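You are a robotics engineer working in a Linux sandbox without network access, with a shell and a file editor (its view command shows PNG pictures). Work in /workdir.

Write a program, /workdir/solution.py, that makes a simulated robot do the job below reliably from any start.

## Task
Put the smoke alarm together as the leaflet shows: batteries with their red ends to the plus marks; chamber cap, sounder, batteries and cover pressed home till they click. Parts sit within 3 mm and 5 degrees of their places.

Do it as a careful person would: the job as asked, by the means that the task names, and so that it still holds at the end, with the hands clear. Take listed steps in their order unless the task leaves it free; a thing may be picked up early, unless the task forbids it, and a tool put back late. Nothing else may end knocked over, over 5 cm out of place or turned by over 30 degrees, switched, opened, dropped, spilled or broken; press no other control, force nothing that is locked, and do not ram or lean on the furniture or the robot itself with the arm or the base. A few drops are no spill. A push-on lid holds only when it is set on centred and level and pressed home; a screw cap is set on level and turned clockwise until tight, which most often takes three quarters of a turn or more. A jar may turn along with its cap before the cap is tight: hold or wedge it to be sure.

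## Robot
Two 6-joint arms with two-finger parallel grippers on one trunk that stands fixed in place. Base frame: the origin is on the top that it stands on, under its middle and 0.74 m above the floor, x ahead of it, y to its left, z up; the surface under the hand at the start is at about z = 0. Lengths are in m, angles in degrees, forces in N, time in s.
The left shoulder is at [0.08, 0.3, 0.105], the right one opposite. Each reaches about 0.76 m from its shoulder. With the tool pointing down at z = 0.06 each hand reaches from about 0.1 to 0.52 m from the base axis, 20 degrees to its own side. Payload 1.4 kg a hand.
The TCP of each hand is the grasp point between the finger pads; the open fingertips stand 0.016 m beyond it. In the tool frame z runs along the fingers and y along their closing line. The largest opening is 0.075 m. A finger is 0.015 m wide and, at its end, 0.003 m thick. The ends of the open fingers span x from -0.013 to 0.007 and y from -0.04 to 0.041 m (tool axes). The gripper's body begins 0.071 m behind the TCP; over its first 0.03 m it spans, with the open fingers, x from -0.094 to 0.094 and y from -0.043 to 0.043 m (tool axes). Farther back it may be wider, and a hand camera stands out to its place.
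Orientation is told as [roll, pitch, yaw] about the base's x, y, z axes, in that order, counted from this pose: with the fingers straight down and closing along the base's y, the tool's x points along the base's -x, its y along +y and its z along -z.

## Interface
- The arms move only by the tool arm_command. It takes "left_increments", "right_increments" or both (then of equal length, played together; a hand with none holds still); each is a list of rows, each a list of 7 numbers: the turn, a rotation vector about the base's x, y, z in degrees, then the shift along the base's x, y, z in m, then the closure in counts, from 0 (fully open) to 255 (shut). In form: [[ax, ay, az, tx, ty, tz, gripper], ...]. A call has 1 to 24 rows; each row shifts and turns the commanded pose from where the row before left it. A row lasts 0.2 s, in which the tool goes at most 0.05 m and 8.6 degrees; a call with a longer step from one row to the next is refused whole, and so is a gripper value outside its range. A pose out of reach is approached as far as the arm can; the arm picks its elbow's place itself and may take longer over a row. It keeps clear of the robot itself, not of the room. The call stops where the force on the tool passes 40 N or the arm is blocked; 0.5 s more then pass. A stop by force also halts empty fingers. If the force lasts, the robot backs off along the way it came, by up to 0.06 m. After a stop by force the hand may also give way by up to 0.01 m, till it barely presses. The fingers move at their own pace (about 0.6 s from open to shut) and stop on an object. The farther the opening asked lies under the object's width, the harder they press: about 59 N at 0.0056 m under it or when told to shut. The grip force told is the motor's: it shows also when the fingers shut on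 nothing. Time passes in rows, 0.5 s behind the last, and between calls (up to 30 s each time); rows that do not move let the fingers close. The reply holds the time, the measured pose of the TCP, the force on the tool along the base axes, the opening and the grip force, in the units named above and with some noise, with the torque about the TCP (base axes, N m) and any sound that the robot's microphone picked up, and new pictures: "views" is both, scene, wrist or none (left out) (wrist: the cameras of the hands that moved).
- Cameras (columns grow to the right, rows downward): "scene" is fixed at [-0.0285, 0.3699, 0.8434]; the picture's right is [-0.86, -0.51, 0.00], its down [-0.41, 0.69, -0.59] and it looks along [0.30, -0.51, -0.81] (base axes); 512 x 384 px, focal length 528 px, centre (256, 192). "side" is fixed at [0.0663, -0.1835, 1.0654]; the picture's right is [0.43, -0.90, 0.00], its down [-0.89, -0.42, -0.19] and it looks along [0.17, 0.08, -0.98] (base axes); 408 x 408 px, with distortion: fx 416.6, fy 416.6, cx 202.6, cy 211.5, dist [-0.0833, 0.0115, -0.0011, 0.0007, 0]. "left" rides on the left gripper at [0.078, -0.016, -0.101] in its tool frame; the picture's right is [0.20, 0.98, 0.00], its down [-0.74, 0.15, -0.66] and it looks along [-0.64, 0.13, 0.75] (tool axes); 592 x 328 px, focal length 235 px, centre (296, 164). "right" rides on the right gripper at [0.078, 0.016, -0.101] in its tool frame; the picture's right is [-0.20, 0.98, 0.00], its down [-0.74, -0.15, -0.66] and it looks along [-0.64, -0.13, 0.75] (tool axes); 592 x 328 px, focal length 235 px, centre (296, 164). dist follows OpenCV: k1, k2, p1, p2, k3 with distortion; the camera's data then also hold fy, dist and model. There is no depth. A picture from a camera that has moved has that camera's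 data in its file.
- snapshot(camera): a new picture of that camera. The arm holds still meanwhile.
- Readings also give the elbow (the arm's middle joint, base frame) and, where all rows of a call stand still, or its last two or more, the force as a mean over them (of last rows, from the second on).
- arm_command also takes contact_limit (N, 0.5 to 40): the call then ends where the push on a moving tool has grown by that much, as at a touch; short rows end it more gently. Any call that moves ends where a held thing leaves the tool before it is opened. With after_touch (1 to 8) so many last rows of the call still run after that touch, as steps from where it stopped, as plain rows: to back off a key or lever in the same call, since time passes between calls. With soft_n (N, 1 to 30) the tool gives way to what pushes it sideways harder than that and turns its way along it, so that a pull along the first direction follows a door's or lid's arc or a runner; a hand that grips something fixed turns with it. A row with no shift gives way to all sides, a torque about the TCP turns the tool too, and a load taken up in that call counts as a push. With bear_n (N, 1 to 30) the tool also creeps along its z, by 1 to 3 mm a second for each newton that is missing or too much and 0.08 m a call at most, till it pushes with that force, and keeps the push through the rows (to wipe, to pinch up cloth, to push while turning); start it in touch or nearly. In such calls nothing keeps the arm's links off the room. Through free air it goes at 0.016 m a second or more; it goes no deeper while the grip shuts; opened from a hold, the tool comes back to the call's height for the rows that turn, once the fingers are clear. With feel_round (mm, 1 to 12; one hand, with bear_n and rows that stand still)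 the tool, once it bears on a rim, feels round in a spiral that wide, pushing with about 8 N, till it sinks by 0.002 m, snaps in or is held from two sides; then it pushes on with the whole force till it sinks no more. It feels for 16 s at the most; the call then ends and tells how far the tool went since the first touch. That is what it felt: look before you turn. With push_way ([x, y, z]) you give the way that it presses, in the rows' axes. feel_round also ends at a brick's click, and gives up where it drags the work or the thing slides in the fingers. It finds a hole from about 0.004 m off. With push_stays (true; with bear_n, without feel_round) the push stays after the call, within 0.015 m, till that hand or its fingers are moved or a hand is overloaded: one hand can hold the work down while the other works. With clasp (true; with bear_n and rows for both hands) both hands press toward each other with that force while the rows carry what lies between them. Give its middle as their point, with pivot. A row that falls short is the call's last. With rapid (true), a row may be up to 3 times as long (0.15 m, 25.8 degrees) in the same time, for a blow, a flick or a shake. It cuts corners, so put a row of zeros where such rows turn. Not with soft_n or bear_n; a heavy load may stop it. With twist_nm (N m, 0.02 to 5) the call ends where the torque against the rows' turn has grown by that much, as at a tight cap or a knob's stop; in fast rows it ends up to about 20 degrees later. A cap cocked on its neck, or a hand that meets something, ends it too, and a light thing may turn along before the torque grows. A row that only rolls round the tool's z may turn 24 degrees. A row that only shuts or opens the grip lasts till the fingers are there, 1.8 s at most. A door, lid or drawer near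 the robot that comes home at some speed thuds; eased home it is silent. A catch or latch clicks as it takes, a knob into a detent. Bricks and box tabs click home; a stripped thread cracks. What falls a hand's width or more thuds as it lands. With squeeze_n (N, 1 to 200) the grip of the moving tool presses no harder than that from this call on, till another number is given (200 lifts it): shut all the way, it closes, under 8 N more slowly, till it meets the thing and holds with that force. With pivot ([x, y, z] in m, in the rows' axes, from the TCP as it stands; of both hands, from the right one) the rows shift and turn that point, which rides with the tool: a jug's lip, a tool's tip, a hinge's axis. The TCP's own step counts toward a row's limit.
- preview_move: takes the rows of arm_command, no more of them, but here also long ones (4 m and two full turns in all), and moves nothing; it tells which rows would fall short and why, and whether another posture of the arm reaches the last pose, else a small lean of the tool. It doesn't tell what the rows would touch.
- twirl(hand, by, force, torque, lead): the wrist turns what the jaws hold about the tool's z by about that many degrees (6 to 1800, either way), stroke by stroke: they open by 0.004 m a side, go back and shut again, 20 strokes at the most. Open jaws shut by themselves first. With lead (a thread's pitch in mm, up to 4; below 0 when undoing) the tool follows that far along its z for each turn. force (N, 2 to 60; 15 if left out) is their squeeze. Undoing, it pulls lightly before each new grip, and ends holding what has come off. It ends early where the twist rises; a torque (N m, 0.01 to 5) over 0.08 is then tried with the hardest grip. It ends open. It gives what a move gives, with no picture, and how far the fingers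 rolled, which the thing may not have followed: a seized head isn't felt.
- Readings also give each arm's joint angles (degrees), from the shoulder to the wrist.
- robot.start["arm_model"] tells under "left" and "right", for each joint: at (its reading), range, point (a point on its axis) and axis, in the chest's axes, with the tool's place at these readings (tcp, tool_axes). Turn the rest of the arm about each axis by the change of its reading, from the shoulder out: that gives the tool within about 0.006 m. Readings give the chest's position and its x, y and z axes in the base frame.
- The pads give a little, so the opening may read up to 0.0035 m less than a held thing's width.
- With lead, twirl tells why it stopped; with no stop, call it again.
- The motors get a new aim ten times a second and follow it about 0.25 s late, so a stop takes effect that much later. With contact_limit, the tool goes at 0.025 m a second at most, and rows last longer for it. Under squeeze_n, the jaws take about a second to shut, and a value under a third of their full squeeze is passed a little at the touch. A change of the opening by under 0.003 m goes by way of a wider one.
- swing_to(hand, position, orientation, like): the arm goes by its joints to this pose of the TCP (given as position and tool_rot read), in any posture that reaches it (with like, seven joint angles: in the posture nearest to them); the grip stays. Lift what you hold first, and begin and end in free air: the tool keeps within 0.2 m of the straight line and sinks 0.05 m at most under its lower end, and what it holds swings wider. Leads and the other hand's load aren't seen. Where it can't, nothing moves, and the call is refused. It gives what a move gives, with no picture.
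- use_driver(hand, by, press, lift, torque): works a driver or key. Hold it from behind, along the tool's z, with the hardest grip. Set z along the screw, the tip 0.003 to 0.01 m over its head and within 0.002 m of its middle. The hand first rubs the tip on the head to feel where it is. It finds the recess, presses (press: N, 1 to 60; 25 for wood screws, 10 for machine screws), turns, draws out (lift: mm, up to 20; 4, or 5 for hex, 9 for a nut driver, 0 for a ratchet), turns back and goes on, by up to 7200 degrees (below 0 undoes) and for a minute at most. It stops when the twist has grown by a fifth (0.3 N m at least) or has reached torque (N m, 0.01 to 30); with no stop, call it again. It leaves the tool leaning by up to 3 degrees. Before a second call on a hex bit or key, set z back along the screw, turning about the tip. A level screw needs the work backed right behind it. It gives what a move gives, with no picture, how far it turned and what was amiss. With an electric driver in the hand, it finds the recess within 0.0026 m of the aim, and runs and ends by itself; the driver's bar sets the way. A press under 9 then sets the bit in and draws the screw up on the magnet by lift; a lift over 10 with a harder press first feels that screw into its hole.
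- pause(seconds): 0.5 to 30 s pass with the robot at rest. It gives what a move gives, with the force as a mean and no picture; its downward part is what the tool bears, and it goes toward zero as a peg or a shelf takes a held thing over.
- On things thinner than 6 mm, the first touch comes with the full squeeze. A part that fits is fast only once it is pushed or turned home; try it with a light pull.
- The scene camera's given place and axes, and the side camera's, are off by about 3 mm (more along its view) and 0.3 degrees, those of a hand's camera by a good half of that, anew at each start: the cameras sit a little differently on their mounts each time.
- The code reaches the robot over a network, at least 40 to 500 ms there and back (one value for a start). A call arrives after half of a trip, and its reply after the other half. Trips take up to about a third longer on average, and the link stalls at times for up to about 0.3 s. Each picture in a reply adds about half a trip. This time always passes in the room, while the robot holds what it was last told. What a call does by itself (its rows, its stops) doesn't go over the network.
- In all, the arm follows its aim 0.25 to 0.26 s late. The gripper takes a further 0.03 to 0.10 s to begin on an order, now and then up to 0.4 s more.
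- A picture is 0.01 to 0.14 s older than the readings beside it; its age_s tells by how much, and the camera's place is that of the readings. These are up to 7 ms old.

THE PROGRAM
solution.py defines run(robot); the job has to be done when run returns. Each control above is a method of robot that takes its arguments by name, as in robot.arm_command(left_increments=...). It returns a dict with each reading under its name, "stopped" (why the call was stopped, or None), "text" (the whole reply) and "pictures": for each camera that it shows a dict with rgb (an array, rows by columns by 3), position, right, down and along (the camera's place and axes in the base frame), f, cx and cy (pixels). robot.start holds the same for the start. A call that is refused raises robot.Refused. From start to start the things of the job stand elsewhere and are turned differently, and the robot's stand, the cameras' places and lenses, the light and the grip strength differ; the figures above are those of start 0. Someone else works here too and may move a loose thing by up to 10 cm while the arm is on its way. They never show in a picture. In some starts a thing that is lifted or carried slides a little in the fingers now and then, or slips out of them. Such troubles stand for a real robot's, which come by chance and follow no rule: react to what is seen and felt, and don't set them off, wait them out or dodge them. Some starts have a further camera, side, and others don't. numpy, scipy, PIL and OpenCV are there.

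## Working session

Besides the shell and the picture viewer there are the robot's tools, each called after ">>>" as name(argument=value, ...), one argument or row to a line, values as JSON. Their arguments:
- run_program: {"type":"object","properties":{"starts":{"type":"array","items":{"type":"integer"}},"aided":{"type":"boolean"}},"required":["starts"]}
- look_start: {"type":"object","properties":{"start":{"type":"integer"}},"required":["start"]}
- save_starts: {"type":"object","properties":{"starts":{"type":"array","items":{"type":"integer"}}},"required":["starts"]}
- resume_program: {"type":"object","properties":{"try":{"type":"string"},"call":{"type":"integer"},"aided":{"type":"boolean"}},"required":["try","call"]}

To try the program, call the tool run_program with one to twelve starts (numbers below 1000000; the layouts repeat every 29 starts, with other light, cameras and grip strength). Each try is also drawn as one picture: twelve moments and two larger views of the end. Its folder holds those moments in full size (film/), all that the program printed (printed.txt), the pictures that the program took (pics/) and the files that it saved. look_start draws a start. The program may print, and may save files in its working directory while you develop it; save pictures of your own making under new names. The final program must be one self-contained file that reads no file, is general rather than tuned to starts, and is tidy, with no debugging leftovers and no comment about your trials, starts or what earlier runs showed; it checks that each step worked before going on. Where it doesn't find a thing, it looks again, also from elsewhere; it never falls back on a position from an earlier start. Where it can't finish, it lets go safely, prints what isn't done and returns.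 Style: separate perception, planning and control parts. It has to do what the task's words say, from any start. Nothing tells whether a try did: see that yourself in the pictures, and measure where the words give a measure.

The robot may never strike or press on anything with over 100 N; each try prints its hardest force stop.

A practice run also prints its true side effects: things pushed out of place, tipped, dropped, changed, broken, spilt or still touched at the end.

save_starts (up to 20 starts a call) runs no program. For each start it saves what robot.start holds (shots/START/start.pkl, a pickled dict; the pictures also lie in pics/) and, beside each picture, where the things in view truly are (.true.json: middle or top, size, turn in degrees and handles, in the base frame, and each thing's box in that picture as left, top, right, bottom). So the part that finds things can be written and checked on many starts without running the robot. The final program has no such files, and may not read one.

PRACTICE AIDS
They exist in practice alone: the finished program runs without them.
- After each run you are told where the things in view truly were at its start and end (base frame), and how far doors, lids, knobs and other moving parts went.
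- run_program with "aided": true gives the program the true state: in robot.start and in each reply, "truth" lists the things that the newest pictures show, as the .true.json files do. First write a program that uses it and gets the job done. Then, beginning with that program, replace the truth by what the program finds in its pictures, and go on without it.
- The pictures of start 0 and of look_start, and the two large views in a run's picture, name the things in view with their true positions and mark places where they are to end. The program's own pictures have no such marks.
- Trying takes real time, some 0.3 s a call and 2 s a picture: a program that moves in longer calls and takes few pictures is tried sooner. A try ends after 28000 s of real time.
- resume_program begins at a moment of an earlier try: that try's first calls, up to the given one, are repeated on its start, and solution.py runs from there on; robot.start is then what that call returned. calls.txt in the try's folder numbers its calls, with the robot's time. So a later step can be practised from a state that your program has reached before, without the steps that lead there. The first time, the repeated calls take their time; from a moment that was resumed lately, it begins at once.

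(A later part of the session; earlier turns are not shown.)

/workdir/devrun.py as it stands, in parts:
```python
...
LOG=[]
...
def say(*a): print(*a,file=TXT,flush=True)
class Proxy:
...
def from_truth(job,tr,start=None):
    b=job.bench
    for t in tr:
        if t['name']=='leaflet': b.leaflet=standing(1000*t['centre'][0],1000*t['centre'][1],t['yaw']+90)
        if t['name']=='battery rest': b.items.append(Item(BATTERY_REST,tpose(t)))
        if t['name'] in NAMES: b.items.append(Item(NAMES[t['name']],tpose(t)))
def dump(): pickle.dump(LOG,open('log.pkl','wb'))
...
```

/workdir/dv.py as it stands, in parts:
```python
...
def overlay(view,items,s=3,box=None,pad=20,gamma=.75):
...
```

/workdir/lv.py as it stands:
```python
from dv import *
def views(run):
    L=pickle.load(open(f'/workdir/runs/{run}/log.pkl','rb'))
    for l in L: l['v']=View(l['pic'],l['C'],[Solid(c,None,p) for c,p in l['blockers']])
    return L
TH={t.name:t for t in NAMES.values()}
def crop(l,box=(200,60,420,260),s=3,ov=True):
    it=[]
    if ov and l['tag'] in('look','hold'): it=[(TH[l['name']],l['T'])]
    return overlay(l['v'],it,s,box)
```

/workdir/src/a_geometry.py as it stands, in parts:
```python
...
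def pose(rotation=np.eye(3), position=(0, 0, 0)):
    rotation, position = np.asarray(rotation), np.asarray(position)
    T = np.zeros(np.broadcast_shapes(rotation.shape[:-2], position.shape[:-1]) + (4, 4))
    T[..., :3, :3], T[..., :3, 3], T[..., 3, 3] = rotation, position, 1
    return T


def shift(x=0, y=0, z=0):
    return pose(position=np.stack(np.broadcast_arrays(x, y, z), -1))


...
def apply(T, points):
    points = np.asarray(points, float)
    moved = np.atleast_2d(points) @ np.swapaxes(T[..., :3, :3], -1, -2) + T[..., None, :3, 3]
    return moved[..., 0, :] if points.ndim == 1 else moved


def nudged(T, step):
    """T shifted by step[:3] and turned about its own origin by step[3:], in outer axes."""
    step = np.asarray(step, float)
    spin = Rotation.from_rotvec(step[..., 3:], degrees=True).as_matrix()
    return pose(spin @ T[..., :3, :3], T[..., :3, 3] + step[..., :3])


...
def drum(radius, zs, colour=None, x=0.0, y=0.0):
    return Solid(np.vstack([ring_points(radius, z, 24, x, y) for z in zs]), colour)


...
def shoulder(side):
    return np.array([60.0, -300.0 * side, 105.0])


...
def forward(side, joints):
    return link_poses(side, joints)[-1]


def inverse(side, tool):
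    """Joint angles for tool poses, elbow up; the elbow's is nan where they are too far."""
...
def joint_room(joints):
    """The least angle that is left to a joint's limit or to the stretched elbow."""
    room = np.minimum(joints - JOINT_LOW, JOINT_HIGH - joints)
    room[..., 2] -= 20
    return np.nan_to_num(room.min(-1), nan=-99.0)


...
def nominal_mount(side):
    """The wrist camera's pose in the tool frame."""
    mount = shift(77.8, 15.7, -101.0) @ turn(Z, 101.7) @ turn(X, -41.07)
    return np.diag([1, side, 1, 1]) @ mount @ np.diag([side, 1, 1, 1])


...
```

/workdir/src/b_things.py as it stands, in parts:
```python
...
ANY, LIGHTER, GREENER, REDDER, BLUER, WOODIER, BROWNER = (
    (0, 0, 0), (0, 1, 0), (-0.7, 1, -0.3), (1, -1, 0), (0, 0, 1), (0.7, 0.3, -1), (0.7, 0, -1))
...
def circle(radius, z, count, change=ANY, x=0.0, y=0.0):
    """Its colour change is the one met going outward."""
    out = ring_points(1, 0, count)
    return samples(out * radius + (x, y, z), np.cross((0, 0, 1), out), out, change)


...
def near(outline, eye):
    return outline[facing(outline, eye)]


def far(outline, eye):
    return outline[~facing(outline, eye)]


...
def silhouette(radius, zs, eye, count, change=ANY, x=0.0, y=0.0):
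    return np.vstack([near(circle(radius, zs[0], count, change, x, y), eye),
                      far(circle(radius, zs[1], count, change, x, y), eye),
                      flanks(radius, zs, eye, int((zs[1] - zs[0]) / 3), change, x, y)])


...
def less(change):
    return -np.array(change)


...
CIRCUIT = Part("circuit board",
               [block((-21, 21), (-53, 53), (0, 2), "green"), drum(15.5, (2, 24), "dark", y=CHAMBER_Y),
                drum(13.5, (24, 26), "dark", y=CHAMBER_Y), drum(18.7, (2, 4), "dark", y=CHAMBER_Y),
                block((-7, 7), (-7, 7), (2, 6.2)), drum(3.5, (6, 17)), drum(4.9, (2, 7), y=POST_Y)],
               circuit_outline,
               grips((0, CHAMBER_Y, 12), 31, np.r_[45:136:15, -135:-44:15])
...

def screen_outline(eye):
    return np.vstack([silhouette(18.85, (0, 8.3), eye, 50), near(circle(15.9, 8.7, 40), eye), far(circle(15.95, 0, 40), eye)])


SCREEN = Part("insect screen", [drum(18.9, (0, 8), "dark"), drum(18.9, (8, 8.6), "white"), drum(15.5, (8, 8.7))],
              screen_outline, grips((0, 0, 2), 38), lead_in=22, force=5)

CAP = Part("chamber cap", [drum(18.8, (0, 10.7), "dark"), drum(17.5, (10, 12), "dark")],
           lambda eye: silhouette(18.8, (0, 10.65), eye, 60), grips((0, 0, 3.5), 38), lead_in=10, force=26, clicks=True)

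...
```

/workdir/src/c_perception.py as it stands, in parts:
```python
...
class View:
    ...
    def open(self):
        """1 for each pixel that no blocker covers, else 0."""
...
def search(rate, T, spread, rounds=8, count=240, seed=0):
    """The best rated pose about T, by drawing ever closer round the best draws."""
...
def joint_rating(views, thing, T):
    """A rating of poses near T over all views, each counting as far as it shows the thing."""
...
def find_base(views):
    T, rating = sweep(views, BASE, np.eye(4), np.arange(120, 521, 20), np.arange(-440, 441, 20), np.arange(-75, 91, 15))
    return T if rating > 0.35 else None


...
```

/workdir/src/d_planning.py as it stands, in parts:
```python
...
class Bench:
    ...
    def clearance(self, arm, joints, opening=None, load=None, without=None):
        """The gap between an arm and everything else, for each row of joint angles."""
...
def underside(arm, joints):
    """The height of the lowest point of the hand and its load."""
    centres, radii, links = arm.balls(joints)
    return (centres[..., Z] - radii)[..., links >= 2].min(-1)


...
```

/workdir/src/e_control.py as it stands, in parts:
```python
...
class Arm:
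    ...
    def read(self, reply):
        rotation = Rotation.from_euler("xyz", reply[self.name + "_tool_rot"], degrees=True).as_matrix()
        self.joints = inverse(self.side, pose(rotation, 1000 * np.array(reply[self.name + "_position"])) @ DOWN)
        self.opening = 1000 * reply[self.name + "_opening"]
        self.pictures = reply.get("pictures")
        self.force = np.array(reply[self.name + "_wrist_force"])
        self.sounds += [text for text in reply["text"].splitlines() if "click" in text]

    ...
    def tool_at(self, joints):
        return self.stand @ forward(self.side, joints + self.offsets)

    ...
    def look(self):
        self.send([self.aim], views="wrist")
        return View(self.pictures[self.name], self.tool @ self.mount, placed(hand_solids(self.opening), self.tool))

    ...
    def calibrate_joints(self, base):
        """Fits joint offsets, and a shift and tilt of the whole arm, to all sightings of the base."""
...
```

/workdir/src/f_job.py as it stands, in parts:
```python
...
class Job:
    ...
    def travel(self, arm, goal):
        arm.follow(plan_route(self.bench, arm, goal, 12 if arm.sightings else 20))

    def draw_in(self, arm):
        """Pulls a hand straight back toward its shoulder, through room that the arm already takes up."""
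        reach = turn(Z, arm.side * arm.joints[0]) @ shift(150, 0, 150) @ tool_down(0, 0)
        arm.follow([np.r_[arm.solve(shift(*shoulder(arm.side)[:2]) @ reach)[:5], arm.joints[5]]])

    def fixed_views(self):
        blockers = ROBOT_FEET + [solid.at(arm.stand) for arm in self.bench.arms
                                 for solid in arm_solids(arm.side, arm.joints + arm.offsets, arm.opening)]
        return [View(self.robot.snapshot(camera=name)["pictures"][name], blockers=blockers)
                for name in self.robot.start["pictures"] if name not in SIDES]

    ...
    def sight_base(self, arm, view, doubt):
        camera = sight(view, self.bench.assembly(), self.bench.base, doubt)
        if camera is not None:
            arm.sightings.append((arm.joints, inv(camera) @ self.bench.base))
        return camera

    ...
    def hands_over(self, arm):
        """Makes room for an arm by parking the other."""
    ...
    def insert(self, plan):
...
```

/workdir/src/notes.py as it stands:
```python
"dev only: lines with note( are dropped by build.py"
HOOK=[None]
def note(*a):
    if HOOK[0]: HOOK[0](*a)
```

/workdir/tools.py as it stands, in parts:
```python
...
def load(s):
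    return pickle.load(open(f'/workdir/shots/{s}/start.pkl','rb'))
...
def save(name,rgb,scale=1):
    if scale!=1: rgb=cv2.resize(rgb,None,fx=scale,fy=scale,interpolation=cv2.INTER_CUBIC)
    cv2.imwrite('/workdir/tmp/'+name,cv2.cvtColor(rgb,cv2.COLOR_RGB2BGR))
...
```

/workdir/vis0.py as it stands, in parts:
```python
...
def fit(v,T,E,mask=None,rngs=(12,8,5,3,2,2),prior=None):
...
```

View /workdir/tmp/a.png

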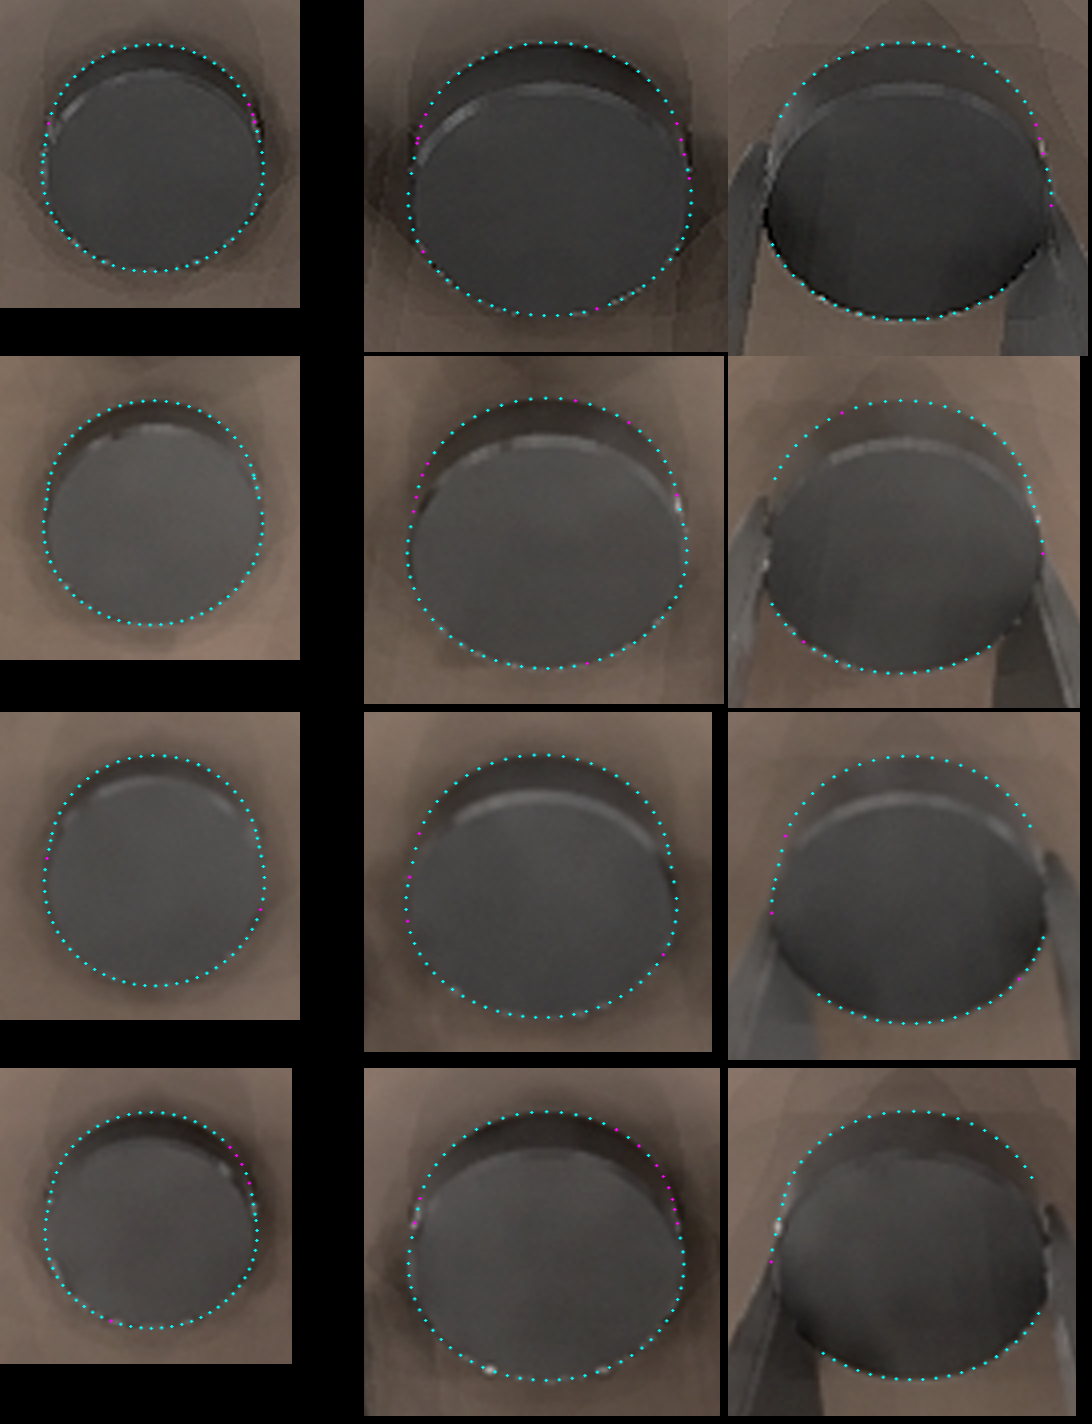

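```bash
cd /workdir; python3 - <<'E'
p='src/b_things.py';s=open(p).read()
a=s.index('def screen_outline');b=s.index('SCREEN = Part')
s=s[:a]+'''def screen_outline(eye):
    return np.vstack([near(circle(18.95, 0, 50, BROWNER), eye), far(circle(18.9, 9.4, 50, BROWNER), eye),
                      circle(16, 9.7, 50, less(BROWNER))])


'''+s[b:]
s=s.replace('[drum(18.9, (0, 8), "dark"), drum(18.9, (8, 8.6), "white"), drum(15.5, (8, 8.7))]','[drum(18.9, (0, 9), "dark"), drum(18.9, (9, 9.5), "white"), drum(15.5, (9, 9.6))]')
s=s.replace('silhouette(18.8, (0, 10.65), eye, 60)','silhouette(18.9, (0, 10.75), eye, 60, (1.4, 0.6, -2))')
open(p,'w').write(s)
E
head -12 runs/014_start4/dev.txt | cut -c1-200; rm -f tmp/a.png; python3 -c "
from lv import *
L=views('014_start4');l=L[0]
save('a.png',overlay(l['v'],[(CIRCUIT,l['guess']),(CIRCUIT,l['T'])],2))"
```

```text
   ! 3 snapshot None ['taken']
   ! 4 snapshot None ['taken']
right cal [  0.57  -0.59   1.46  -7.86   1.35  -2.48 -21.22   1.44   6.57  -0.41  -0.19] [-2.66 -0.52  2.25 -0.15  0.06  0.03] 13
===== circuit board
16 look circuit board [-15.47  -7.85  -8.72  -0.1    0.04  -0.01] 0.29 
Traceback (most recent call last):
  File "solution.py", line 12, in run
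    say('=====',st[0].name);job.install(*st)
                            ~~~~~~~~~~~^^^^^
  File "/workdir/src/f_job.py", line 188, in install
    self.pick(plan)
    ~~~~~~~~~^^^^^^
```

View /workdir/tmp/a.png

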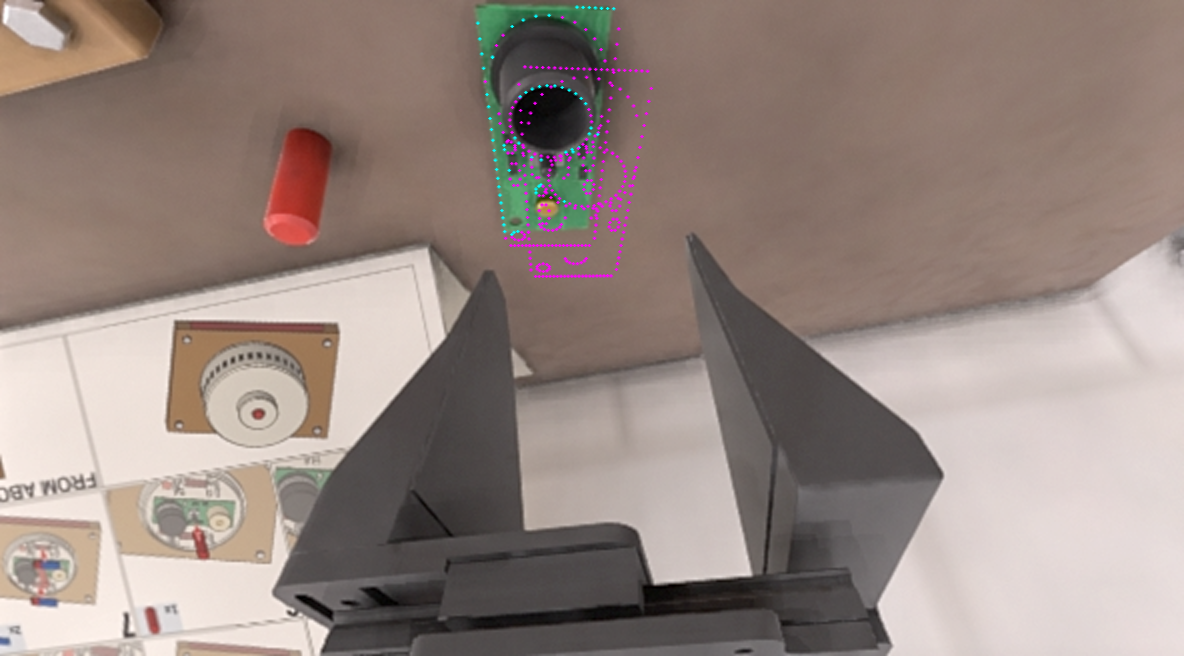

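```bash
cd /workdir; python3 - <<'E'
from lv import *
L=views('014_start4');l=L[0];v=l['v'];G=l['guess']
for sp in ((20,20,8,0,0,8),):
  for seed in range(3):
    S,r=search(joint_rating([v],CIRCUIT,G),G,np.array(sp),seed=seed);print(gap(G,S),r)
    for tilt in (.2,2):
        T,sh=fit([v],CIRCUIT,G,(30,30,15,tilt,tilt,10),(8,6,4,2.5,2),S);print('  ',tilt,gap(G,T),sh)
print(G[:3,3],v.eye)
E
grep -h "cal " runs/0*/dev.txt | cut -c1-150 | tail -12; cat cal1.py
```

```text
[-11.86 -10.33 -15.39   0.     0.    -0.72] 0.8015412092208862
   0.2 [ -9.19 -10.72 -23.11  -0.08   0.5   -0.51] 0.5247524752475248
   2 [-11.35 -10.45 -20.29  -2.33   3.48  -0.1 ] 0.8592964824120602
[-11.72 -10.21 -15.6    0.     0.    -0.44] 0.8038245365023613
   0.2 [ -9.04 -10.75 -23.24  -0.08   0.51  -0.51] 0.5323383084577115
   2 [-11.35 -10.46 -20.29  -2.36   3.49  -0.1 ] 0.8592964824120602
[-11.77 -10.29 -15.76   0.     0.    -0.53] 0.8069249764084816
   0.2 [ -9.19 -10.73 -23.12  -0.08   0.51  -0.5 ] 0.5297029702970297
   2 [-11.32 -10.47 -20.33  -2.37   3.48  -0.09] 0.8592964824120602
[480.  15.   0.] [343.01  35.39 142.21]
left cal [ 0.33 -0.14  0.75  3.21  0.61 -0.85 13.45  5.62 -0.55  0.45 -0.31] [-1.61 -0.47  2.5   0.    0.05  0.04] 14
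right cal [  1.2    0.87   1.55  -8.39   1.08  -1.66 -21.56  -3.17   7.64  -0.29  -1.5 ] [-2.68 -0.52  2.26 -0.16  0.07  0.04] 14
right cal [-0.19  0.68  0.65 -1.01 -0.53  0.04  0.29 -8.44  2.4  -0.22 -1.02] [-0.77 -0.12  1.58  0.03  0.07 -0.06] 14
left cal [ 0.07  0.34  1.13 -0.03  0.94  8.53  5.67 -3.5   4.28  0.34 -0.79] [-0.53  1.27 -1.02  0.13 -0.03 -0.03] 88
left cal [ 0.35  0.05  0.69  3.19  0.55 -0.71 13.32  6.28 -0.6   0.42 -0.41] [-1.63 -0.45  2.49  0.01  0.07  0.05] 14
right cal [-0.11  0.38  0.73 -0.69 -0.12 -1.23 -3.82  7.49  4.   -0.27 -0.9 ] [-1.82  0.4   2.47  0.05 -0.05 -0.08] 154
right cal [ 0.11 -0.05  0.09  0.71  1.42  1.35 -1.31 -1.87  0.66 -0.11 -0.16] [-0.38  0.51  0.81 -0.11  0.06 -0.  ] 13
left cal [  0.03   0.72   1.01  -4.06   0.51   1.39 -15.31  -2.63   6.58   0.44  -1.18] [-2.01  2.11  1.45 -0.01 -0.13 -0.01] 156
right cal [  1.01   1.04   1.47  -8.4    0.93  -1.77 -22.23  -2.5    7.54  -0.33  -1.62] [-2.66 -0.48  2.26 -0.15  0.05  0.05] 14
left cal [-0.45  1.23  0.05  3.94 -0.14  1.57 17.82 -1.81  0.47  0.   -0.6 ] [-2.58 -0.34  4.62 -0.04  0.03  0.08] 123
left cal [ 0.37 -0.09  0.71  3.06  0.44 -0.81 13.09  6.25 -0.09  0.62 -0.2 ] [-1.6  -0.48  2.5   0.01  0.04  0.04] 14
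right cal [  0.57  -0.59   1.46  -7.86   1.35  -2.48 -21.22   1.44   6.57  -0.41  -0.19] [-2.66 -0.52  2.25 -0.15  0.06  0.03] 13
from vis0 import *
import armlib as al
np.set_printoptions(precision=2,suppress=True,linewidth=200)
data=pickle.load(open('tmp/cal0.pkl','rb'))
for key,D in data.items():
    h=key[1];D=[d for d in D if d[4]>130]
    if len(D)<4: continue
    m=np.diag([1,1 if h=='right' else -1,1]);Rc=Ro.from_euler('xyz',[-41.07,0,101.7],degrees=True).as_matrix()
    if h=='left': Rc=m@Rc@np.diag([-1,1,1])
    def res(x,show=False):
        o=[]
        for tool,C,T,med,n,W,i in D:
            q=al.ik(h,tool[:3,3]/1000,tool[:3,:3],-3);p,R=al.fk(h,q+x[:6])
            Cm=pose(Rc,m@[77.8,16.2,-101])@twist(np.r_[x[9:12],np.radians(x[12:15])])
            Wb=W@twist(np.r_[x[6:8],x[15],0,0,np.radians(x[8])])
            E=inv(pose(R,p*1000))@Wb@inv(T)@inv(Cm);e=np.r_[E[:3,3],Ro.from_matrix(E[:3,:3]).as_rotvec(degrees=True)]
            if show:print('   ',e)
            o.append(e/[.5,.5,.5,.2,.2,.2])
        return np.r_[np.concatenate(o),x/([5]*6+[3,3,.3]+[1.5]*3+[.15]*3+[1])]
    r=least_squares(res,np.zeros(16));print(key,r.x);res(r.x,True)
```

```bash
cd /workdir; cp solution.py tmp/drv_steps.py; cat > solution.py <<'E'
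import sys; sys.path.insert(0,'/workdir')
from devrun import *
import traceback
def run(robot):
    R=Proxy(robot);job=Job(R);from_truth(job,robot.start['truth']);b=job.bench
    try:
        for a in b.arms: job.draw_in(a)
        V=job.fixed_views();b.base=find_base(V)
        a=job.main=min(b.arms,key=lambda a:norm(shoulder(a.side)-b.base[:3,3]))
        job.hands_over(a);say(a.name,'cal',a.errors,gap(nominal_mount(a.side),a.mount),R.n)
        rnd=np.random.default_rng(0);N=30000
        q=rnd.uniform((-60,-60,25,-80,65,-110),(100,90,170,85,115,110),(N,6))
        C=a.tool_at(q)@a.mount;t=apply(inv(C),apply(b.base,(0,0,25.)))
        ok=(t[:,2]>130)&(t[:,2]<420)&(np.abs(t[:,0]/t[:,2])<.7)&(t[:,1]/t[:,2]>-.4)&(t[:,1]/t[:,2]<-.05)&(C[:,2,3]>150)
        ok&=C[:,2,3]>.6*norm(t,axis=1)
        N=600000;Q=[]
        for _ in range(20):
            q=rnd.uniform((-60,-60,25,-80,70,-110),(100,90,170,85,110,110),(30000,6))
            C=a.tool_at(q)@a.mount;t=apply(inv(C),apply(b.base,(0,0,25.)))
            ok=(t[:,2]>130)&(t[:,2]<420)&(np.abs(t[:,0]/t[:,2])<.7)&(t[:,1]/t[:,2]>-.42)&(t[:,1]/t[:,2]<-.1)&(C[:,2,3]>.6*norm(t,axis=1))
            Q.append(q[ok])
        q=np.vstack(Q);q=q[(joint_room(q)>4)&(underside(a,q)>75)];q=q[b.clearance(a,q)>35];say(len(q))
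        S=[q[0]]
        for k in range(27): S.append(q[np.argmax(norm((q[:,None]-S)*(1,1,1,1,1,.3),axis=-1).min(1))])
        while S:
            k=int(np.argmin([norm((s-a.joints)*(1,1,1,1,1,.5)) for s in S]));g=S.pop(k)
            try: job.travel(a,g)
            except Setback as e: say(e);continue
            v=a.look();c=job.sight_base(a,v,15);say(a.joints,None if c is None else gap(a.tool,c@inv(a.mount)))
            if c is not None: a.calibrate_joints(b.base)
        say(a.errors)
        LOG.append(dict(s=a.sightings,mount=a.mount,base=b.base,side=a.side))
    except Exception: say(traceback.format_exc())
    finally: dump()
E
```

```text
(no output)
```

>>> run_program(
  starts=[4,10,1,15],
  aided=true,
)

```text
start 4: the program ran to its end; ended at 147 s after 70 calls; force stops 0; side effects: none; picture: runs/015_start4/film.png
truly, at the start (base frame, m): circuit board middle [0.48, 0.015, 0.013], turned 166.0 degrees; insect screen middle [0.144, -0.084, 0.005], turned -27.0 degrees; red test plunger middle [0.457, -0.073, 0.022], turned 55.0 degrees; chamber cap middle [0.343, 0.083, 0.006], turned -125.0 degrees; sounder middle [0.328, 0.151, 0.008], turned -165.0 degrees; blue battery middle [0.282, -0.044, 0.007], turned 102.0 degrees; blue battery middle [0.126, -0.156, 0.007], turned 21.0 degrees; alarm cover middle [0.379, -0.525, 0.027], turned -91.0 degrees; battery rest middle [0.265, -0.375, 0.006], turned -90.0 degrees; leaflet middle [0.618, -0.268, 0.133], turned -90.0 degrees
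truly, at the end (base frame, m): circuit board middle [0.48, 0.015, 0.013], turned 166.0 degrees; insect screen middle [0.144, -0.084, 0.005], turned -27.0 degrees; red test plunger middle [0.457, -0.073, 0.022], turned 55.0 degrees; chamber cap middle [0.343, 0.083, 0.006], turned -125.0 degrees; sounder middle [0.328, 0.151, 0.008], turned -165.0 degrees; blue battery middle [0.282, -0.044, 0.007], turned 102.0 degrees; blue battery middle [0.126, -0.156, 0.007], turned 21.0 degrees; alarm cover middle [0.379, -0.525, 0.027], turned -91.0 degrees; battery rest middle [0.265, -0.375, 0.006], turned -90.0 degrees

start 10: the program ran to its end; ended at 178 s after 72 calls; force stops 0; side effects: none; picture: runs/015_start10/film.png
truly, at the start (base frame, m): circuit board middle [0.218, 0.448, 0.013], turned 26.0 degrees; insect screen middle [0.279, 0.357, 0.005], turned 91.0 degrees; red test plunger middle [0.44, 0.423, 0.022], turned 62.0 degrees; chamber cap middle [0.416, 0.351, 0.006], turned -22.0 degrees; sounder middle [0.435, 0.262, 0.008], turned 80.0 degrees; blue battery middle [0.176, 0.334, 0.007], turned 135.0 degrees; blue battery middle [0.136, 0.03, 0.007], turned -4.0 degrees; alarm cover middle [0.318, -0.146, 0.027], turned 178.0 degrees; leaflet middle [0.577, 0.119, 0.133], turned -93.0 degrees; battery rest middle [0.265, 0.025, 0.006], turned -90.0 degrees; white pizza box lid flap middle [0.21, -0.682, 0.002], turned to 0.0 degrees (shut 90.0, open 0.0)
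truly, at the end (base frame, m): circuit board middle [0.218, 0.448, 0.013], turned 26.0 degrees; insect screen middle [0.279, 0.357, 0.005], turned 91.0 degrees; red test plunger middle [0.44, 0.423, 0.022], turned 62.0 degrees; chamber cap middle [0.416, 0.351, 0.006], turned -22.0 degrees; sounder middle [0.435, 0.262, 0.008], turned 80.0 degrees; blue battery middle [0.176, 0.334, 0.007], turned 135.0 degrees; blue battery middle [0.136, 0.03, 0.007], turned -4.0 degrees; alarm cover middle [0.318, -0.146, 0.027], turned 178.0 degrees; battery rest middle [0.265, 0.025, 0.006], turned -90.0 degrees; white pizza box lid flap middle [0.21, -0.682, 0.002], turned to 0.0 degrees (shut 90.0, open 0.0); leaflet middle [0.577, 0.119, 0.133], turned -93.0 degrees
truly, parts that move: white pizza box lid flap turns from 90 (shut) to 0 (open) degrees: 0 at the start, 0 to 0 on the way, 0 at the end

start 1: the program ran to its end; ended at 173 s after 71 calls; force stops 0; side effects: none; picture: runs/015_start1/film.png
truly, at the start (base frame, m): circuit board middle [0.107, 0.13, 0.013], turned -162.0 degrees; insect screen middle [0.387, 0.087, 0.005], turned 6.0 degrees; red test plunger middle [0.335, 0.31, 0.022], turned -160.0 degrees; chamber cap middle [0.291, 0.112, 0.006], turned -147.0 degrees; sounder middle [0.081, -0.018, 0.008], turned 119.0 degrees; blue battery middle [0.438, -0.081, 0.007], turned -172.0 degrees; blue battery middle [0.135, -0.186, 0.007], turned 51.0 degrees; alarm cover middle [0.494, -0.33, 0.027], turned -163.0 degrees; battery rest middle [0.265, -0.275, 0.006], turned -90.0 degrees; leaflet middle [0.617, -0.011, 0.133], turned -90.0 degrees
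truly, at the end (base frame, m): circuit board middle [0.107, 0.13, 0.013], turned -162.0 degrees; insect screen middle [0.387, 0.087, 0.005], turned 6.0 degrees; red test plunger middle [0.335, 0.31, 0.022], turned -160.0 degrees; chamber cap middle [0.291, 0.112, 0.006], turned -147.0 degrees; sounder middle [0.081, -0.018, 0.008], turned 119.0 degrees; blue battery middle [0.438, -0.081, 0.007], turned -172.0 degrees; blue battery middle [0.135, -0.186, 0.007], turned 51.0 degrees; alarm cover middle [0.494, -0.33, 0.027], turned -163.0 degrees; battery rest middle [0.265, -0.275, 0.006], turned -90.0 degrees; leaflet middle [0.617, -0.011, 0.133], turned -90.0 degrees

start 15: the program ran to its end; ended at 94 s after 43 calls; force stops 0; side effects: none; picture: runs/015_start15/film.png
truly, at the start (base frame, m): circuit board middle [0.365, 0.168, 0.013], turned 13.0 degrees; insect screen middle [0.186, -0.04, 0.005], turned 63.0 degrees; red test plunger middle [0.161, 0.198, 0.022], turned -174.0 degrees; chamber cap middle [0.173, 0.025, 0.006], turned 165.0 degrees; sounder middle [0.438, 0.264, 0.008], turned 59.0 degrees; blue battery middle [0.127, -0.108, 0.007], turned 122.0 degrees; blue battery middle [0.36, -0.296, 0.007], turned 170.0 degrees; alarm cover middle [0.392, -0.472, 0.027], turned 28.0 degrees; battery rest middle [0.265, -0.275, 0.006], turned -90.0 degrees; leaflet middle [0.591, -0.068, 0.133], turned -95.0 degrees
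truly, at the end (base frame, m): circuit board middle [0.365, 0.168, 0.013], turned 13.0 degrees; insect screen middle [0.186, -0.04, 0.005], turned 63.0 degrees; red test plunger middle [0.161, 0.198, 0.022], turned -174.0 degrees; chamber cap middle [0.173, 0.025, 0.006], turned 165.0 degrees; sounder middle [0.438, 0.264, 0.008], turned 59.0 degrees; blue battery middle [0.127, -0.108, 0.007], turned 122.0 degrees; blue battery middle [0.36, -0.296, 0.007], turned 170.0 degrees; alarm cover middle [0.392, -0.472, 0.027], turned 28.0 degrees; battery rest middle [0.265, -0.275, 0.006], turned -90.0 degrees
```

```bash
cd /workdir; cat runs/015_start4/dev.txt | cut -c1-150; for s in 10 1 15; do grep -c None runs/015_start$s/dev.txt; tail -2 runs/015_start$s/dev.txt | cut -c1-200; done
```

```text
   ! 3 snapshot None ['taken']
   ! 4 snapshot None ['taken']
right cal [  0.81   0.81   1.36  -8.27   1.01  -1.84 -22.35  -1.66   7.36  -0.35  -1.31] [-2.67 -0.48  2.25 -0.16  0.06  0.05] 14
1301
[  15.68  -15.17  112.86   51.8    84.86 -100.01] [-1.82  0.01 -1.93 -0.78  0.31 -0.14]
[ 45.02  -7.36 108.96  64.41 109.29 -94.97] [-0.63 -1.41 -0.11 -0.23  0.    0.03]
[  20.75  -13.61   86.13   83.69   95.52 -106.3 ] [-4.23 -0.89 -2.59  0.06 -0.12  0.13]
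[  7.09  13.28  73.22  83.34  74.86 -99.39] [-1.47  1.53 -2.54 -0.87  0.48  0.2 ]
[ 33.07  28.49  78.33  83.6  102.93 -90.05] [ 0.84  0.4   0.24 -0.03  0.11  0.12]
[ 44.85  18.04  85.3   81.68 100.61  48.75] [1.79 0.22 1.16 0.12 0.13 0.13]
[ 8.28 20.87 87.26 79.42 80.74 77.66] [ 0.12 -0.44 -0.93 -0.19 -0.08  0.3 ]
[ -6.72  -5.94 113.96  83.82  76.94  51.89] [ 1.6   0.16 -0.76 -0.11 -0.43  0.37]
[ 28.5  -11.74  96.96  83.56  70.71  11.89] [ 1.36  0.22  1.   -0.   -0.   -0.39]
[ 21.14 -22.91 118.66  74.25 104.54 -12.38] [ 0.41  1.84 -0.95  0.46  0.26  0.25]
[ 46.38 -39.4  127.81  65.06  80.46   8.17] [-0.08  0.45  2.18  1.05  0.29 -0.29]
[ 24.38 -58.12 116.23  82.4   84.66  59.71] [ 16.73 -10.05  12.59   6.89  -1.16  -4.73]
[ -9.   -46.42 100.03  81.48  70.64 102.85] [-20.98  22.38  -3.71   4.11   1.98   7.71]
[  2.19 -29.95 126.33  48.99  75.24  79.35] [-0.88 -0.41 -1.44 -0.1  -0.3   0.04]
[ 23.61 -11.49 122.47  72.33  85.62 109.66] [ 1.66 -1.11 -0.56 -0.05 -0.48 -0.09]
[ 42.27 -11.43 116.16  48.93 102.49  55.04] [ 0.92 -0.98  0.74 -0.06  0.31  0.01]
[ 50.48 -56.   133.88  49.56 108.96  62.65] [ 1.94 -2.91  3.75  1.67  0.08 -0.53]
[ 13.81 -58.5  148.06  29.58  96.   109.04] [-2.58 -3.61  0.23  0.67 -0.84 -0.01]
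[ 12.68 -30.23 149.94   7.39  74.71  60.41] [ 1.8  -0.24 -1.32 -0.02  0.19 -0.16]
[ 21.18 -43.83 142.32  44.46  95.73 -44.79] [ 0.65  0.88 -0.33 -0.05  0.51  0.08]
[ 42.27 -21.52 143.23  18.62 108.49 -86.33] [ 0.   -0.65 -1.03 -0.3   0.02 -0.19]
[  -4.72  -58.31  145.25   44.74   71.25 -101.98] [-2.53  1.86 -0.08 -0.23 -0.48 -0.41]
[  3.9  -44.35 121.29  80.85  70.75 -46.33] [-0.75 -0.28  2.32  0.11 -0.37  0.06]
[-20.02 -21.29 119.87  61.61  71.55 -39.31] [-0.26  2.02 -0.19 -0.38  0.63  0.17]
[-23.24  -8.91  91.3   81.17  80.63 -71.8 ] [-1.82  3.29 -0.69 -0.16  0.32  0.22]
[  36.86  -47.56  113.38   82.31  104.37 -110.76] [  0.81 -13.03   1.71   1.24  -1.34  -2.81]
[ 76.25 -13.76 109.48  81.13 105.26  22.93] [-1.48  0.73  0.45 -0.32  0.07 -0.02]
[ 38.38 -28.08  90.35  83.43 107.27 102.41] [-4.5  -2.21 -0.49  0.83 -0.65  0.58]
[  0.17  -0.07   1.28  -7.67   1.4   -2.8  -22.28   3.31   5.4   -0.15  -0.63]
2
[ 76.77  12.13  73.84  81.64 108.4   69.94] [ 2.84 -1.97  0.74  0.55  0.4   0.6 ]
[ 0.31 -0.11  0.33  3.73  0.78 -0.95 13.27  4.4  -2.5   0.28 -0.34]
2
[ 57.84   7.69  84.47  80.76 100.73 109.18] [ 1.2  -0.64  1.2   0.3   0.33  0.1 ]
[-0.26  0.87  0.46 -0.79 -0.56  0.01  0.02 -7.99  1.73 -0.17 -1.2 ]
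2
no free way for the right arm
[ 0.05 -0.59 -0.51  1.4   1.5   1.19 -1.27 -0.93 -2.27 -0.25  0.2 ]
```

```bash
cd /workdir; cat > cal2.py <<'E'
from lv import *
from e_control import *
D={s:pickle.load(open(f'runs/015_start{s}/log.pkl','rb'))[0] for s in (4,10,1,15)}
def model(side,q,e):
    foot=shift(*shoulder(side));return nudged(foot,np.r_[e[6:11],0])@inv(foot)@forward(side,q+e[:6])
if __name__=='__main__':
    l=views('014_start4')[0];d=D[4]
    e0=np.array([0.57,-0.59,1.46,-7.86,1.35,-2.48,-21.22,1.44,6.57,-0.41,-0.19]);e1=np.array([0.17,-0.07,1.28,-7.67,1.4,-2.8,-22.28,3.31,5.4,-0.15,-0.63])
    foot=shift(*shoulder(1));q=inverse(1,inv(nudged(foot,np.r_[e0[6:],0])@inv(foot))@l['C']@inv(d['mount']))-e0[:6];print(q)
    S,r=search(joint_rating([l['v']],CIRCUIT,l['guess']),l['guess'],np.array((20,20,8,0,0,8)))
    T,sh=fit([l['v']],CIRCUIT,l['guess'],(30,30,15,3,3,10),(8,6,4,2.5,2),S)
    for e in(e0,e1): print(gap(l['guess'],model(1,q,e)@d['mount']@inv(l['C'])@T))
    pic=l['pic'];print({k:v for k,v in pic.items() if k!='rgb'})
E
python3 cal2.py; tail -5 runs/014_start4/calls.txt
```

```text
[ 38.5   59.98  26.35  85.3  100.37  38.74]
[-11.4  -10.44 -20.23  -2.37   3.51  -0.1 ]
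[-10.26 -12.4  -20.45  -2.58   3.45  -0.23]
{'position': array([0.35, 0.03, 0.15]), 'right': array([0.22, 0.98, 0.  ]), 'down': array([ 0.57, -0.13,  0.81]), 'along': array([ 0.79, -0.18, -0.58]), 'f': 235.2, 'cx': 296.0, 'cy': 164.0, 'age_s': 0.11}
12 30.6 s arm_command
13 31.4 s arm_command
14 33.3 s arm_command
15 36.2 s arm_command
16 36.9 s arm_command
```

```bash
cd /workdir; cat > cal3.py <<'E'
from cal2 import *
for s,d in D.items():
    q,seen=(np.array(c) for c in zip(*d['s']));side=d['side']
    sp=np.outer((norm(seen[:,:3,3],axis=1)/200)**1.5,(0.6,0.6,0.6,0.2,0.2,0.2))
    def res(e,pri):
        qq=q+(q-(20,0,100,60,90,0))/57.3*e[11:17]
        return np.r_[(gap(model(side,qq,e)@d['mount']@pose(Rotation.from_rotvec(e[17:20],degrees=True).as_matrix(),e[20:23])@seen,d['base'])/sp).ravel(),e/pri]
    print('start',s,len(q))
    for name,pri in(('basic',[2,2,2,4,4,4,10,10,10,.8,.8]+[1e-3]*12),('slopes',[2,2,2,4,4,4,10,10,10,.8,.8]+[3]*6+[1e-3]*6),('mount',[2,2,2,4,4,4,10,10,10,.8,.8]+[1e-3]*6+[.5]*3+[2]*3),('notilt',[2,2,2,4,4,4,10,10,10,1e-3,1e-3]+[1e-3]*6+[.5]*3+[2]*3),('all',[2,2,2,4,4,4,10,10,10,.8,.8]+[3]*6+[.5]*3+[2]*3)):
        r=least_squares(res,np.zeros(23),args=(np.array(pri),),loss='cauchy',x_scale=pri)
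        print(name.ljust(7),'%.0f'%r.cost,np.median(np.abs(r.fun[:-23].reshape(-1,6)*sp),0),r.x[np.array(pri)>.01].round(1))
E
python3 cal3.py
```

```text
start 4 32
basic   80 [0.81 0.83 0.59 0.18 0.27 0.14] [  0.1  -0.1   1.3  -7.6   1.4  -2.9 -22.2   3.6   5.5  -0.2  -0.6]
slopes  72 [0.96 0.72 0.71 0.19 0.25 0.14] [  0.2  -0.6   0.9  -6.6   1.5  -2.8 -20.3   4.3   1.6  -0.1  -0.6  -0.1   0.7  -0.1  -0.6  -0.3  -0. ]
mount   75 [0.81 0.56 0.76 0.18 0.22 0.14] [  0.2  -0.2   1.   -7.3   1.5  -2.7 -21.8   3.2   4.   -0.2  -0.6   0.1   0.1   0.    0.3   0.5   0.4]
notilt  80 [0.83 0.8  0.65 0.28 0.16 0.18] [  0.4  -0.8   1.   -7.1   1.7  -2.7 -21.5   3.2   4.    0.1   0.1   0.    0.4   0.4   0.6]
all     63 [0.42 0.49 0.61 0.15 0.16 0.12] [  0.3  -0.7   0.7  -6.3   1.5  -2.7 -19.9   3.8   0.5  -0.1  -0.6  -0.1   0.7  -0.3  -0.7  -0.6   0.    0.2   0.1   0.    0.4   0.5   0.9]
start 10 32
basic   61 [0.94 0.74 0.93 0.22 0.14 0.18] [ 0.4  0.2  0.3  3.8  0.8 -0.9 13.6  4.5 -3.1  0.2 -0.6]
slopes  53 [0.6  0.57 0.94 0.16 0.14 0.17] [ 0.3  0.1  0.1  4.4  0.8 -1.  15.1  3.6 -4.7  0.1 -0.7  0.1  0.4 -0.2 -0.7 -0.5 -0.1]
mount   58 [0.79 0.59 0.81 0.19 0.16 0.17] [ 0.3  0.1  0.5  3.7  0.8 -0.9 14.3  4.2 -4.   0.1 -0.6  0.1 -0.   0.  -0.4  1.4 -1. ]
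notilt  67 [0.73 0.73 0.95 0.22 0.3  0.15] [ 0.3 -0.4  0.5  3.7  1.  -1.  14.8  3.5 -3.6  0.1 -0.   0.1 -0.4  1.6 -1.2]
all     51 [0.62 0.46 0.87 0.15 0.12 0.18] [ 0.3  0.1 -0.   4.5  0.8 -0.9 15.1  3.6 -5.   0.1 -0.7  0.1  0.4 -0.1 -0.6 -0.5 -0.1  0.1 -0.   0.1 -0.4  0.2  0.3]
start 1 32
basic   44 [0.6  0.79 0.46 0.28 0.24 0.18] [-0.3  0.9  0.5 -0.8 -0.6 -0.  -0.  -7.8  1.8 -0.1 -1.2]
slopes  35 [0.49 0.55 0.38 0.17 0.26 0.12] [-0.2  0.7  0.1 -0.2 -0.6  0.   0.9 -7.3 -0.8 -0.1 -1.3 -0.3  0.3 -0.2 -0.6 -0.5 -0.1]
mount   38 [0.73 0.74 0.31 0.22 0.17 0.14] [-0.2  0.9  0.5 -0.8 -0.5  0.1  0.8 -7.7  0.5 -0.1 -1.2  0.2  0.1  0.   0.3  1.7 -1. ]
notilt  61 [0.7  1.23 0.98 0.4  0.37 0.2 ] [-0.3 -0.1  0.6 -0.8 -0.1 -0.1  0.7 -6.7  1.3  0.1  0.  -0.1  0.7  1.1 -0.9]
all     29 [0.44 0.39 0.37 0.08 0.19 0.13] [-0.2  0.6  0.1  0.  -0.5  0.   1.4 -6.8 -1.7 -0.1 -1.3 -0.2  0.4 -0.1 -0.6 -0.7 -0.1  0.2  0.1  0.   0.3  1.   0. ]
start 15 19
basic   28 [0.61 1.25 0.48 0.22 0.2  0.11] [ 0.2 -0.3 -0.4  1.3  1.7  1.3 -1.3 -0.8 -1.8 -0.1  0.1]
slopes  18 [0.47 0.63 0.29 0.14 0.16 0.11] [ 0.2 -0.1 -0.5  1.8  1.6  1.4  0.5 -0.4 -4.   0.3 -0.4 -0.   0.1 -0.4 -0.9 -0.8 -0. ]
mount   23 [0.35 0.61 0.61 0.18 0.17 0.09] [ 0.3 -0.3  0.1  0.9  1.6  1.4 -0.3 -1.2 -1.7 -0.  -0.  -0.  -0.1 -0.1  0.3  1.9 -0.9]
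notilt  23 [0.36 0.63 0.57 0.17 0.17 0.1 ] [ 0.3 -0.3  0.1  0.9  1.6  1.4 -0.3 -1.1 -1.6 -0.  -0.1 -0.1  0.3  1.9 -0.9]
all     17 [0.23 0.58 0.34 0.15 0.12 0.11] [ 0.3 -0.2 -0.3  1.6  1.6  1.4  0.4 -0.7 -3.3  0.2 -0.3 -0.   0.2 -0.3 -0.8 -0.5  0.  -0.  -0.  -0.   0.2  0.8  0.2]
```

```bash
cd /workdir; cat > solution.py <<'E'
import sys; sys.path.insert(0,'/workdir')
from devrun import *
import traceback
def run(robot):
    R=Proxy(robot);job=Job(R);from_truth(job,robot.start['truth']);b=job.bench
    try:
        for a in b.arms: job.draw_in(a)
        V=job.fixed_views();b.base=find_base(V)
        a=job.main=min(b.arms,key=lambda a:norm(shoulder(a.side)-b.base[:3,3]))
        job.hands_over(a);say(a.name,'cal',a.errors,gap(nominal_mount(a.side),a.mount),R.n)
        it=[i for i in b.items if i.thing is CIRCUIT][0]
        for q in ([38.5,35,70,66,100,38],[38.5,45,50,76,100,38],[38.5,52,40,80,100,38],[38.5,56,33,83,100,38],[38.5,59.98,26.35,85.3,100.37,38.74],[38.5,59.98,26.35,85.3,100.37,38.74],[38.5,52,40,80,100,38],[38.5,45,50,70,100,38]):
            job.travel(a,np.array(q,float))
            v=a.look();G=it.T
            S,r=search(joint_rating([v],CIRCUIT,G),G,np.array((20,20,8,0,0,8)))
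            T,sh=fit([v],CIRCUIT,G,(30,30,15,3,3,10),(8,6,4,2.5,2),S)
            say(a.joints,R.last['right_joint angles'],gap(G,T),'%.2f'%sh,a.force,v.picture['age_s'],1000*v.picture['position']-(forward(1,a.joints)@nominal_mount(1))[:3,3])
    except Exception: say(traceback.format_exc())
    finally: dump()
E
```

```text
(no output)
```

>>> run_program(
  starts=[4],
  aided=true,
)

```text
start 4: the program ran to its end; ended at 59 s after 30 calls; force stops 0; side effects: none; picture: runs/016_start4/film.png
truly, at the start (base frame, m): circuit board middle [0.48, 0.015, 0.013], turned 166.0 degrees; insect screen middle [0.144, -0.084, 0.005], turned -27.0 degrees; red test plunger middle [0.457, -0.073, 0.022], turned 55.0 degrees; chamber cap middle [0.343, 0.083, 0.006], turned -125.0 degrees; sounder middle [0.328, 0.151, 0.008], turned -165.0 degrees; blue battery middle [0.282, -0.044, 0.007], turned 102.0 degrees; blue battery middle [0.126, -0.156, 0.007], turned 21.0 degrees; alarm cover middle [0.379, -0.525, 0.027], turned -91.0 degrees; battery rest middle [0.265, -0.375, 0.006], turned -90.0 degrees; leaflet middle [0.618, -0.268, 0.133], turned -90.0 degrees
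truly, at the end (base frame, m): circuit board middle [0.48, 0.015, 0.013], turned 166.0 degrees; insect screen middle [0.144, -0.084, 0.005], turned -27.0 degrees; red test plunger middle [0.457, -0.073, 0.022], turned 55.0 degrees; chamber cap middle [0.343, 0.083, 0.006], turned -125.0 degrees; sounder middle [0.328, 0.151, 0.008], turned -165.0 degrees; blue battery middle [0.282, -0.044, 0.007], turned 102.0 degrees; blue battery middle [0.126, -0.156, 0.007], turned 21.0 degrees; alarm cover middle [0.379, -0.525, 0.027], turned -91.0 degrees; leaflet middle [0.618, -0.268, 0.133], turned -90.0 degrees; battery rest middle [0.265, -0.375, 0.006], turned -90.0 degrees
```

```bash
cd /workdir; cat runs/016_start4/dev.txt | cut -c1-250
```

```text
   ! 3 snapshot None ['taken']
   ! 4 snapshot None ['taken']
right cal [  0.85   0.82   1.4   -8.31   1.    -1.78 -22.23  -1.59   7.81  -0.39  -1.29] [-2.69 -0.47  2.26 -0.15  0.07  0.06] 14
[38.41 34.5  70.66 65.83 99.96 37.79] [38.4, 34.5, 0.0, 70.6, 65.9, 100.0, 37.8] [ 2.25  1.66  2.26  0.52 -0.4  -0.62] 0.95 [-3.9 -3.3 -1.2] 0.121 [0.78 0.53 0.23]
[ 38.62  44.77  49.46  76.33 100.35  38.33] [38.6, 44.8, 0.0, 49.4, 76.4, 100.3, 38.3] [ 3.51  3.4   1.98  0.6  -0.3  -0.35] 0.93 [-0.6 -0.5  0.4] 0.112 [0.78 0.41 0.33]
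[ 38.47  52.21  38.25  81.06 100.11  38.02] [38.5, 52.0, 0.0, 38.6, 80.9, 100.2, 38.1] [ 5.47  2.56  2.06  0.59 -0.25 -0.47] 0.86 [3.  1.7 2.6] 0.109 [0.69 0.76 0.25]
[ 38.64  56.57  31.75  84.05 100.06  38.01] [38.7, 56.7, 0.0, 31.4, 84.3, 100.0, 38.1] [ 5.89  4.63  3.35  0.73 -0.41 -0.45] 0.85 [3.3 3.2 1.7] 0.093 [0.78 0.7  0.53]
[ 38.71  59.99  28.42  84.6  100.52  38.37] [38.7, 60.0, 0.0, 28.5, 84.6, 100.5, 38.3] [ 7.13  5.42  3.99  1.04 -0.61 -0.75] 0.85 [6.7 4.2 1.4] 0.09 [0.87 0.34 0.46]
[ 38.68  60.72  26.46  85.48 100.56  38.4 ] [38.7, 60.7, 0.0, 26.5, 85.5, 100.6, 38.4] [ 8.25  6.39  4.83  0.98 -0.59 -0.69] 0.87 [4.3 3.3 0.7] 0.121 [0.67 0.51 0.19]
[ 38.49  50.56  40.41  80.26 100.08  38.  ] [38.5, 50.4, 0.0, 40.7, 80.1, 100.1, 38.0] [12.44  9.34 12.51  1.7  -1.56 -0.59] 0.93 [-9.3 -7.2 -3. ] 0.094 [0.69 0.61 0.12]
[38.51 45.18 50.91 69.66 99.66 37.99] [38.5, 45.2, 0.0, 50.8, 69.7, 99.7, 38.0] [ 2.72  3.46  2.65  1.02 -0.24 -0.38] 0.86 [ 0.2  1.4 -2.1] 0.095 [0.94 0.74 0.6 ]
```

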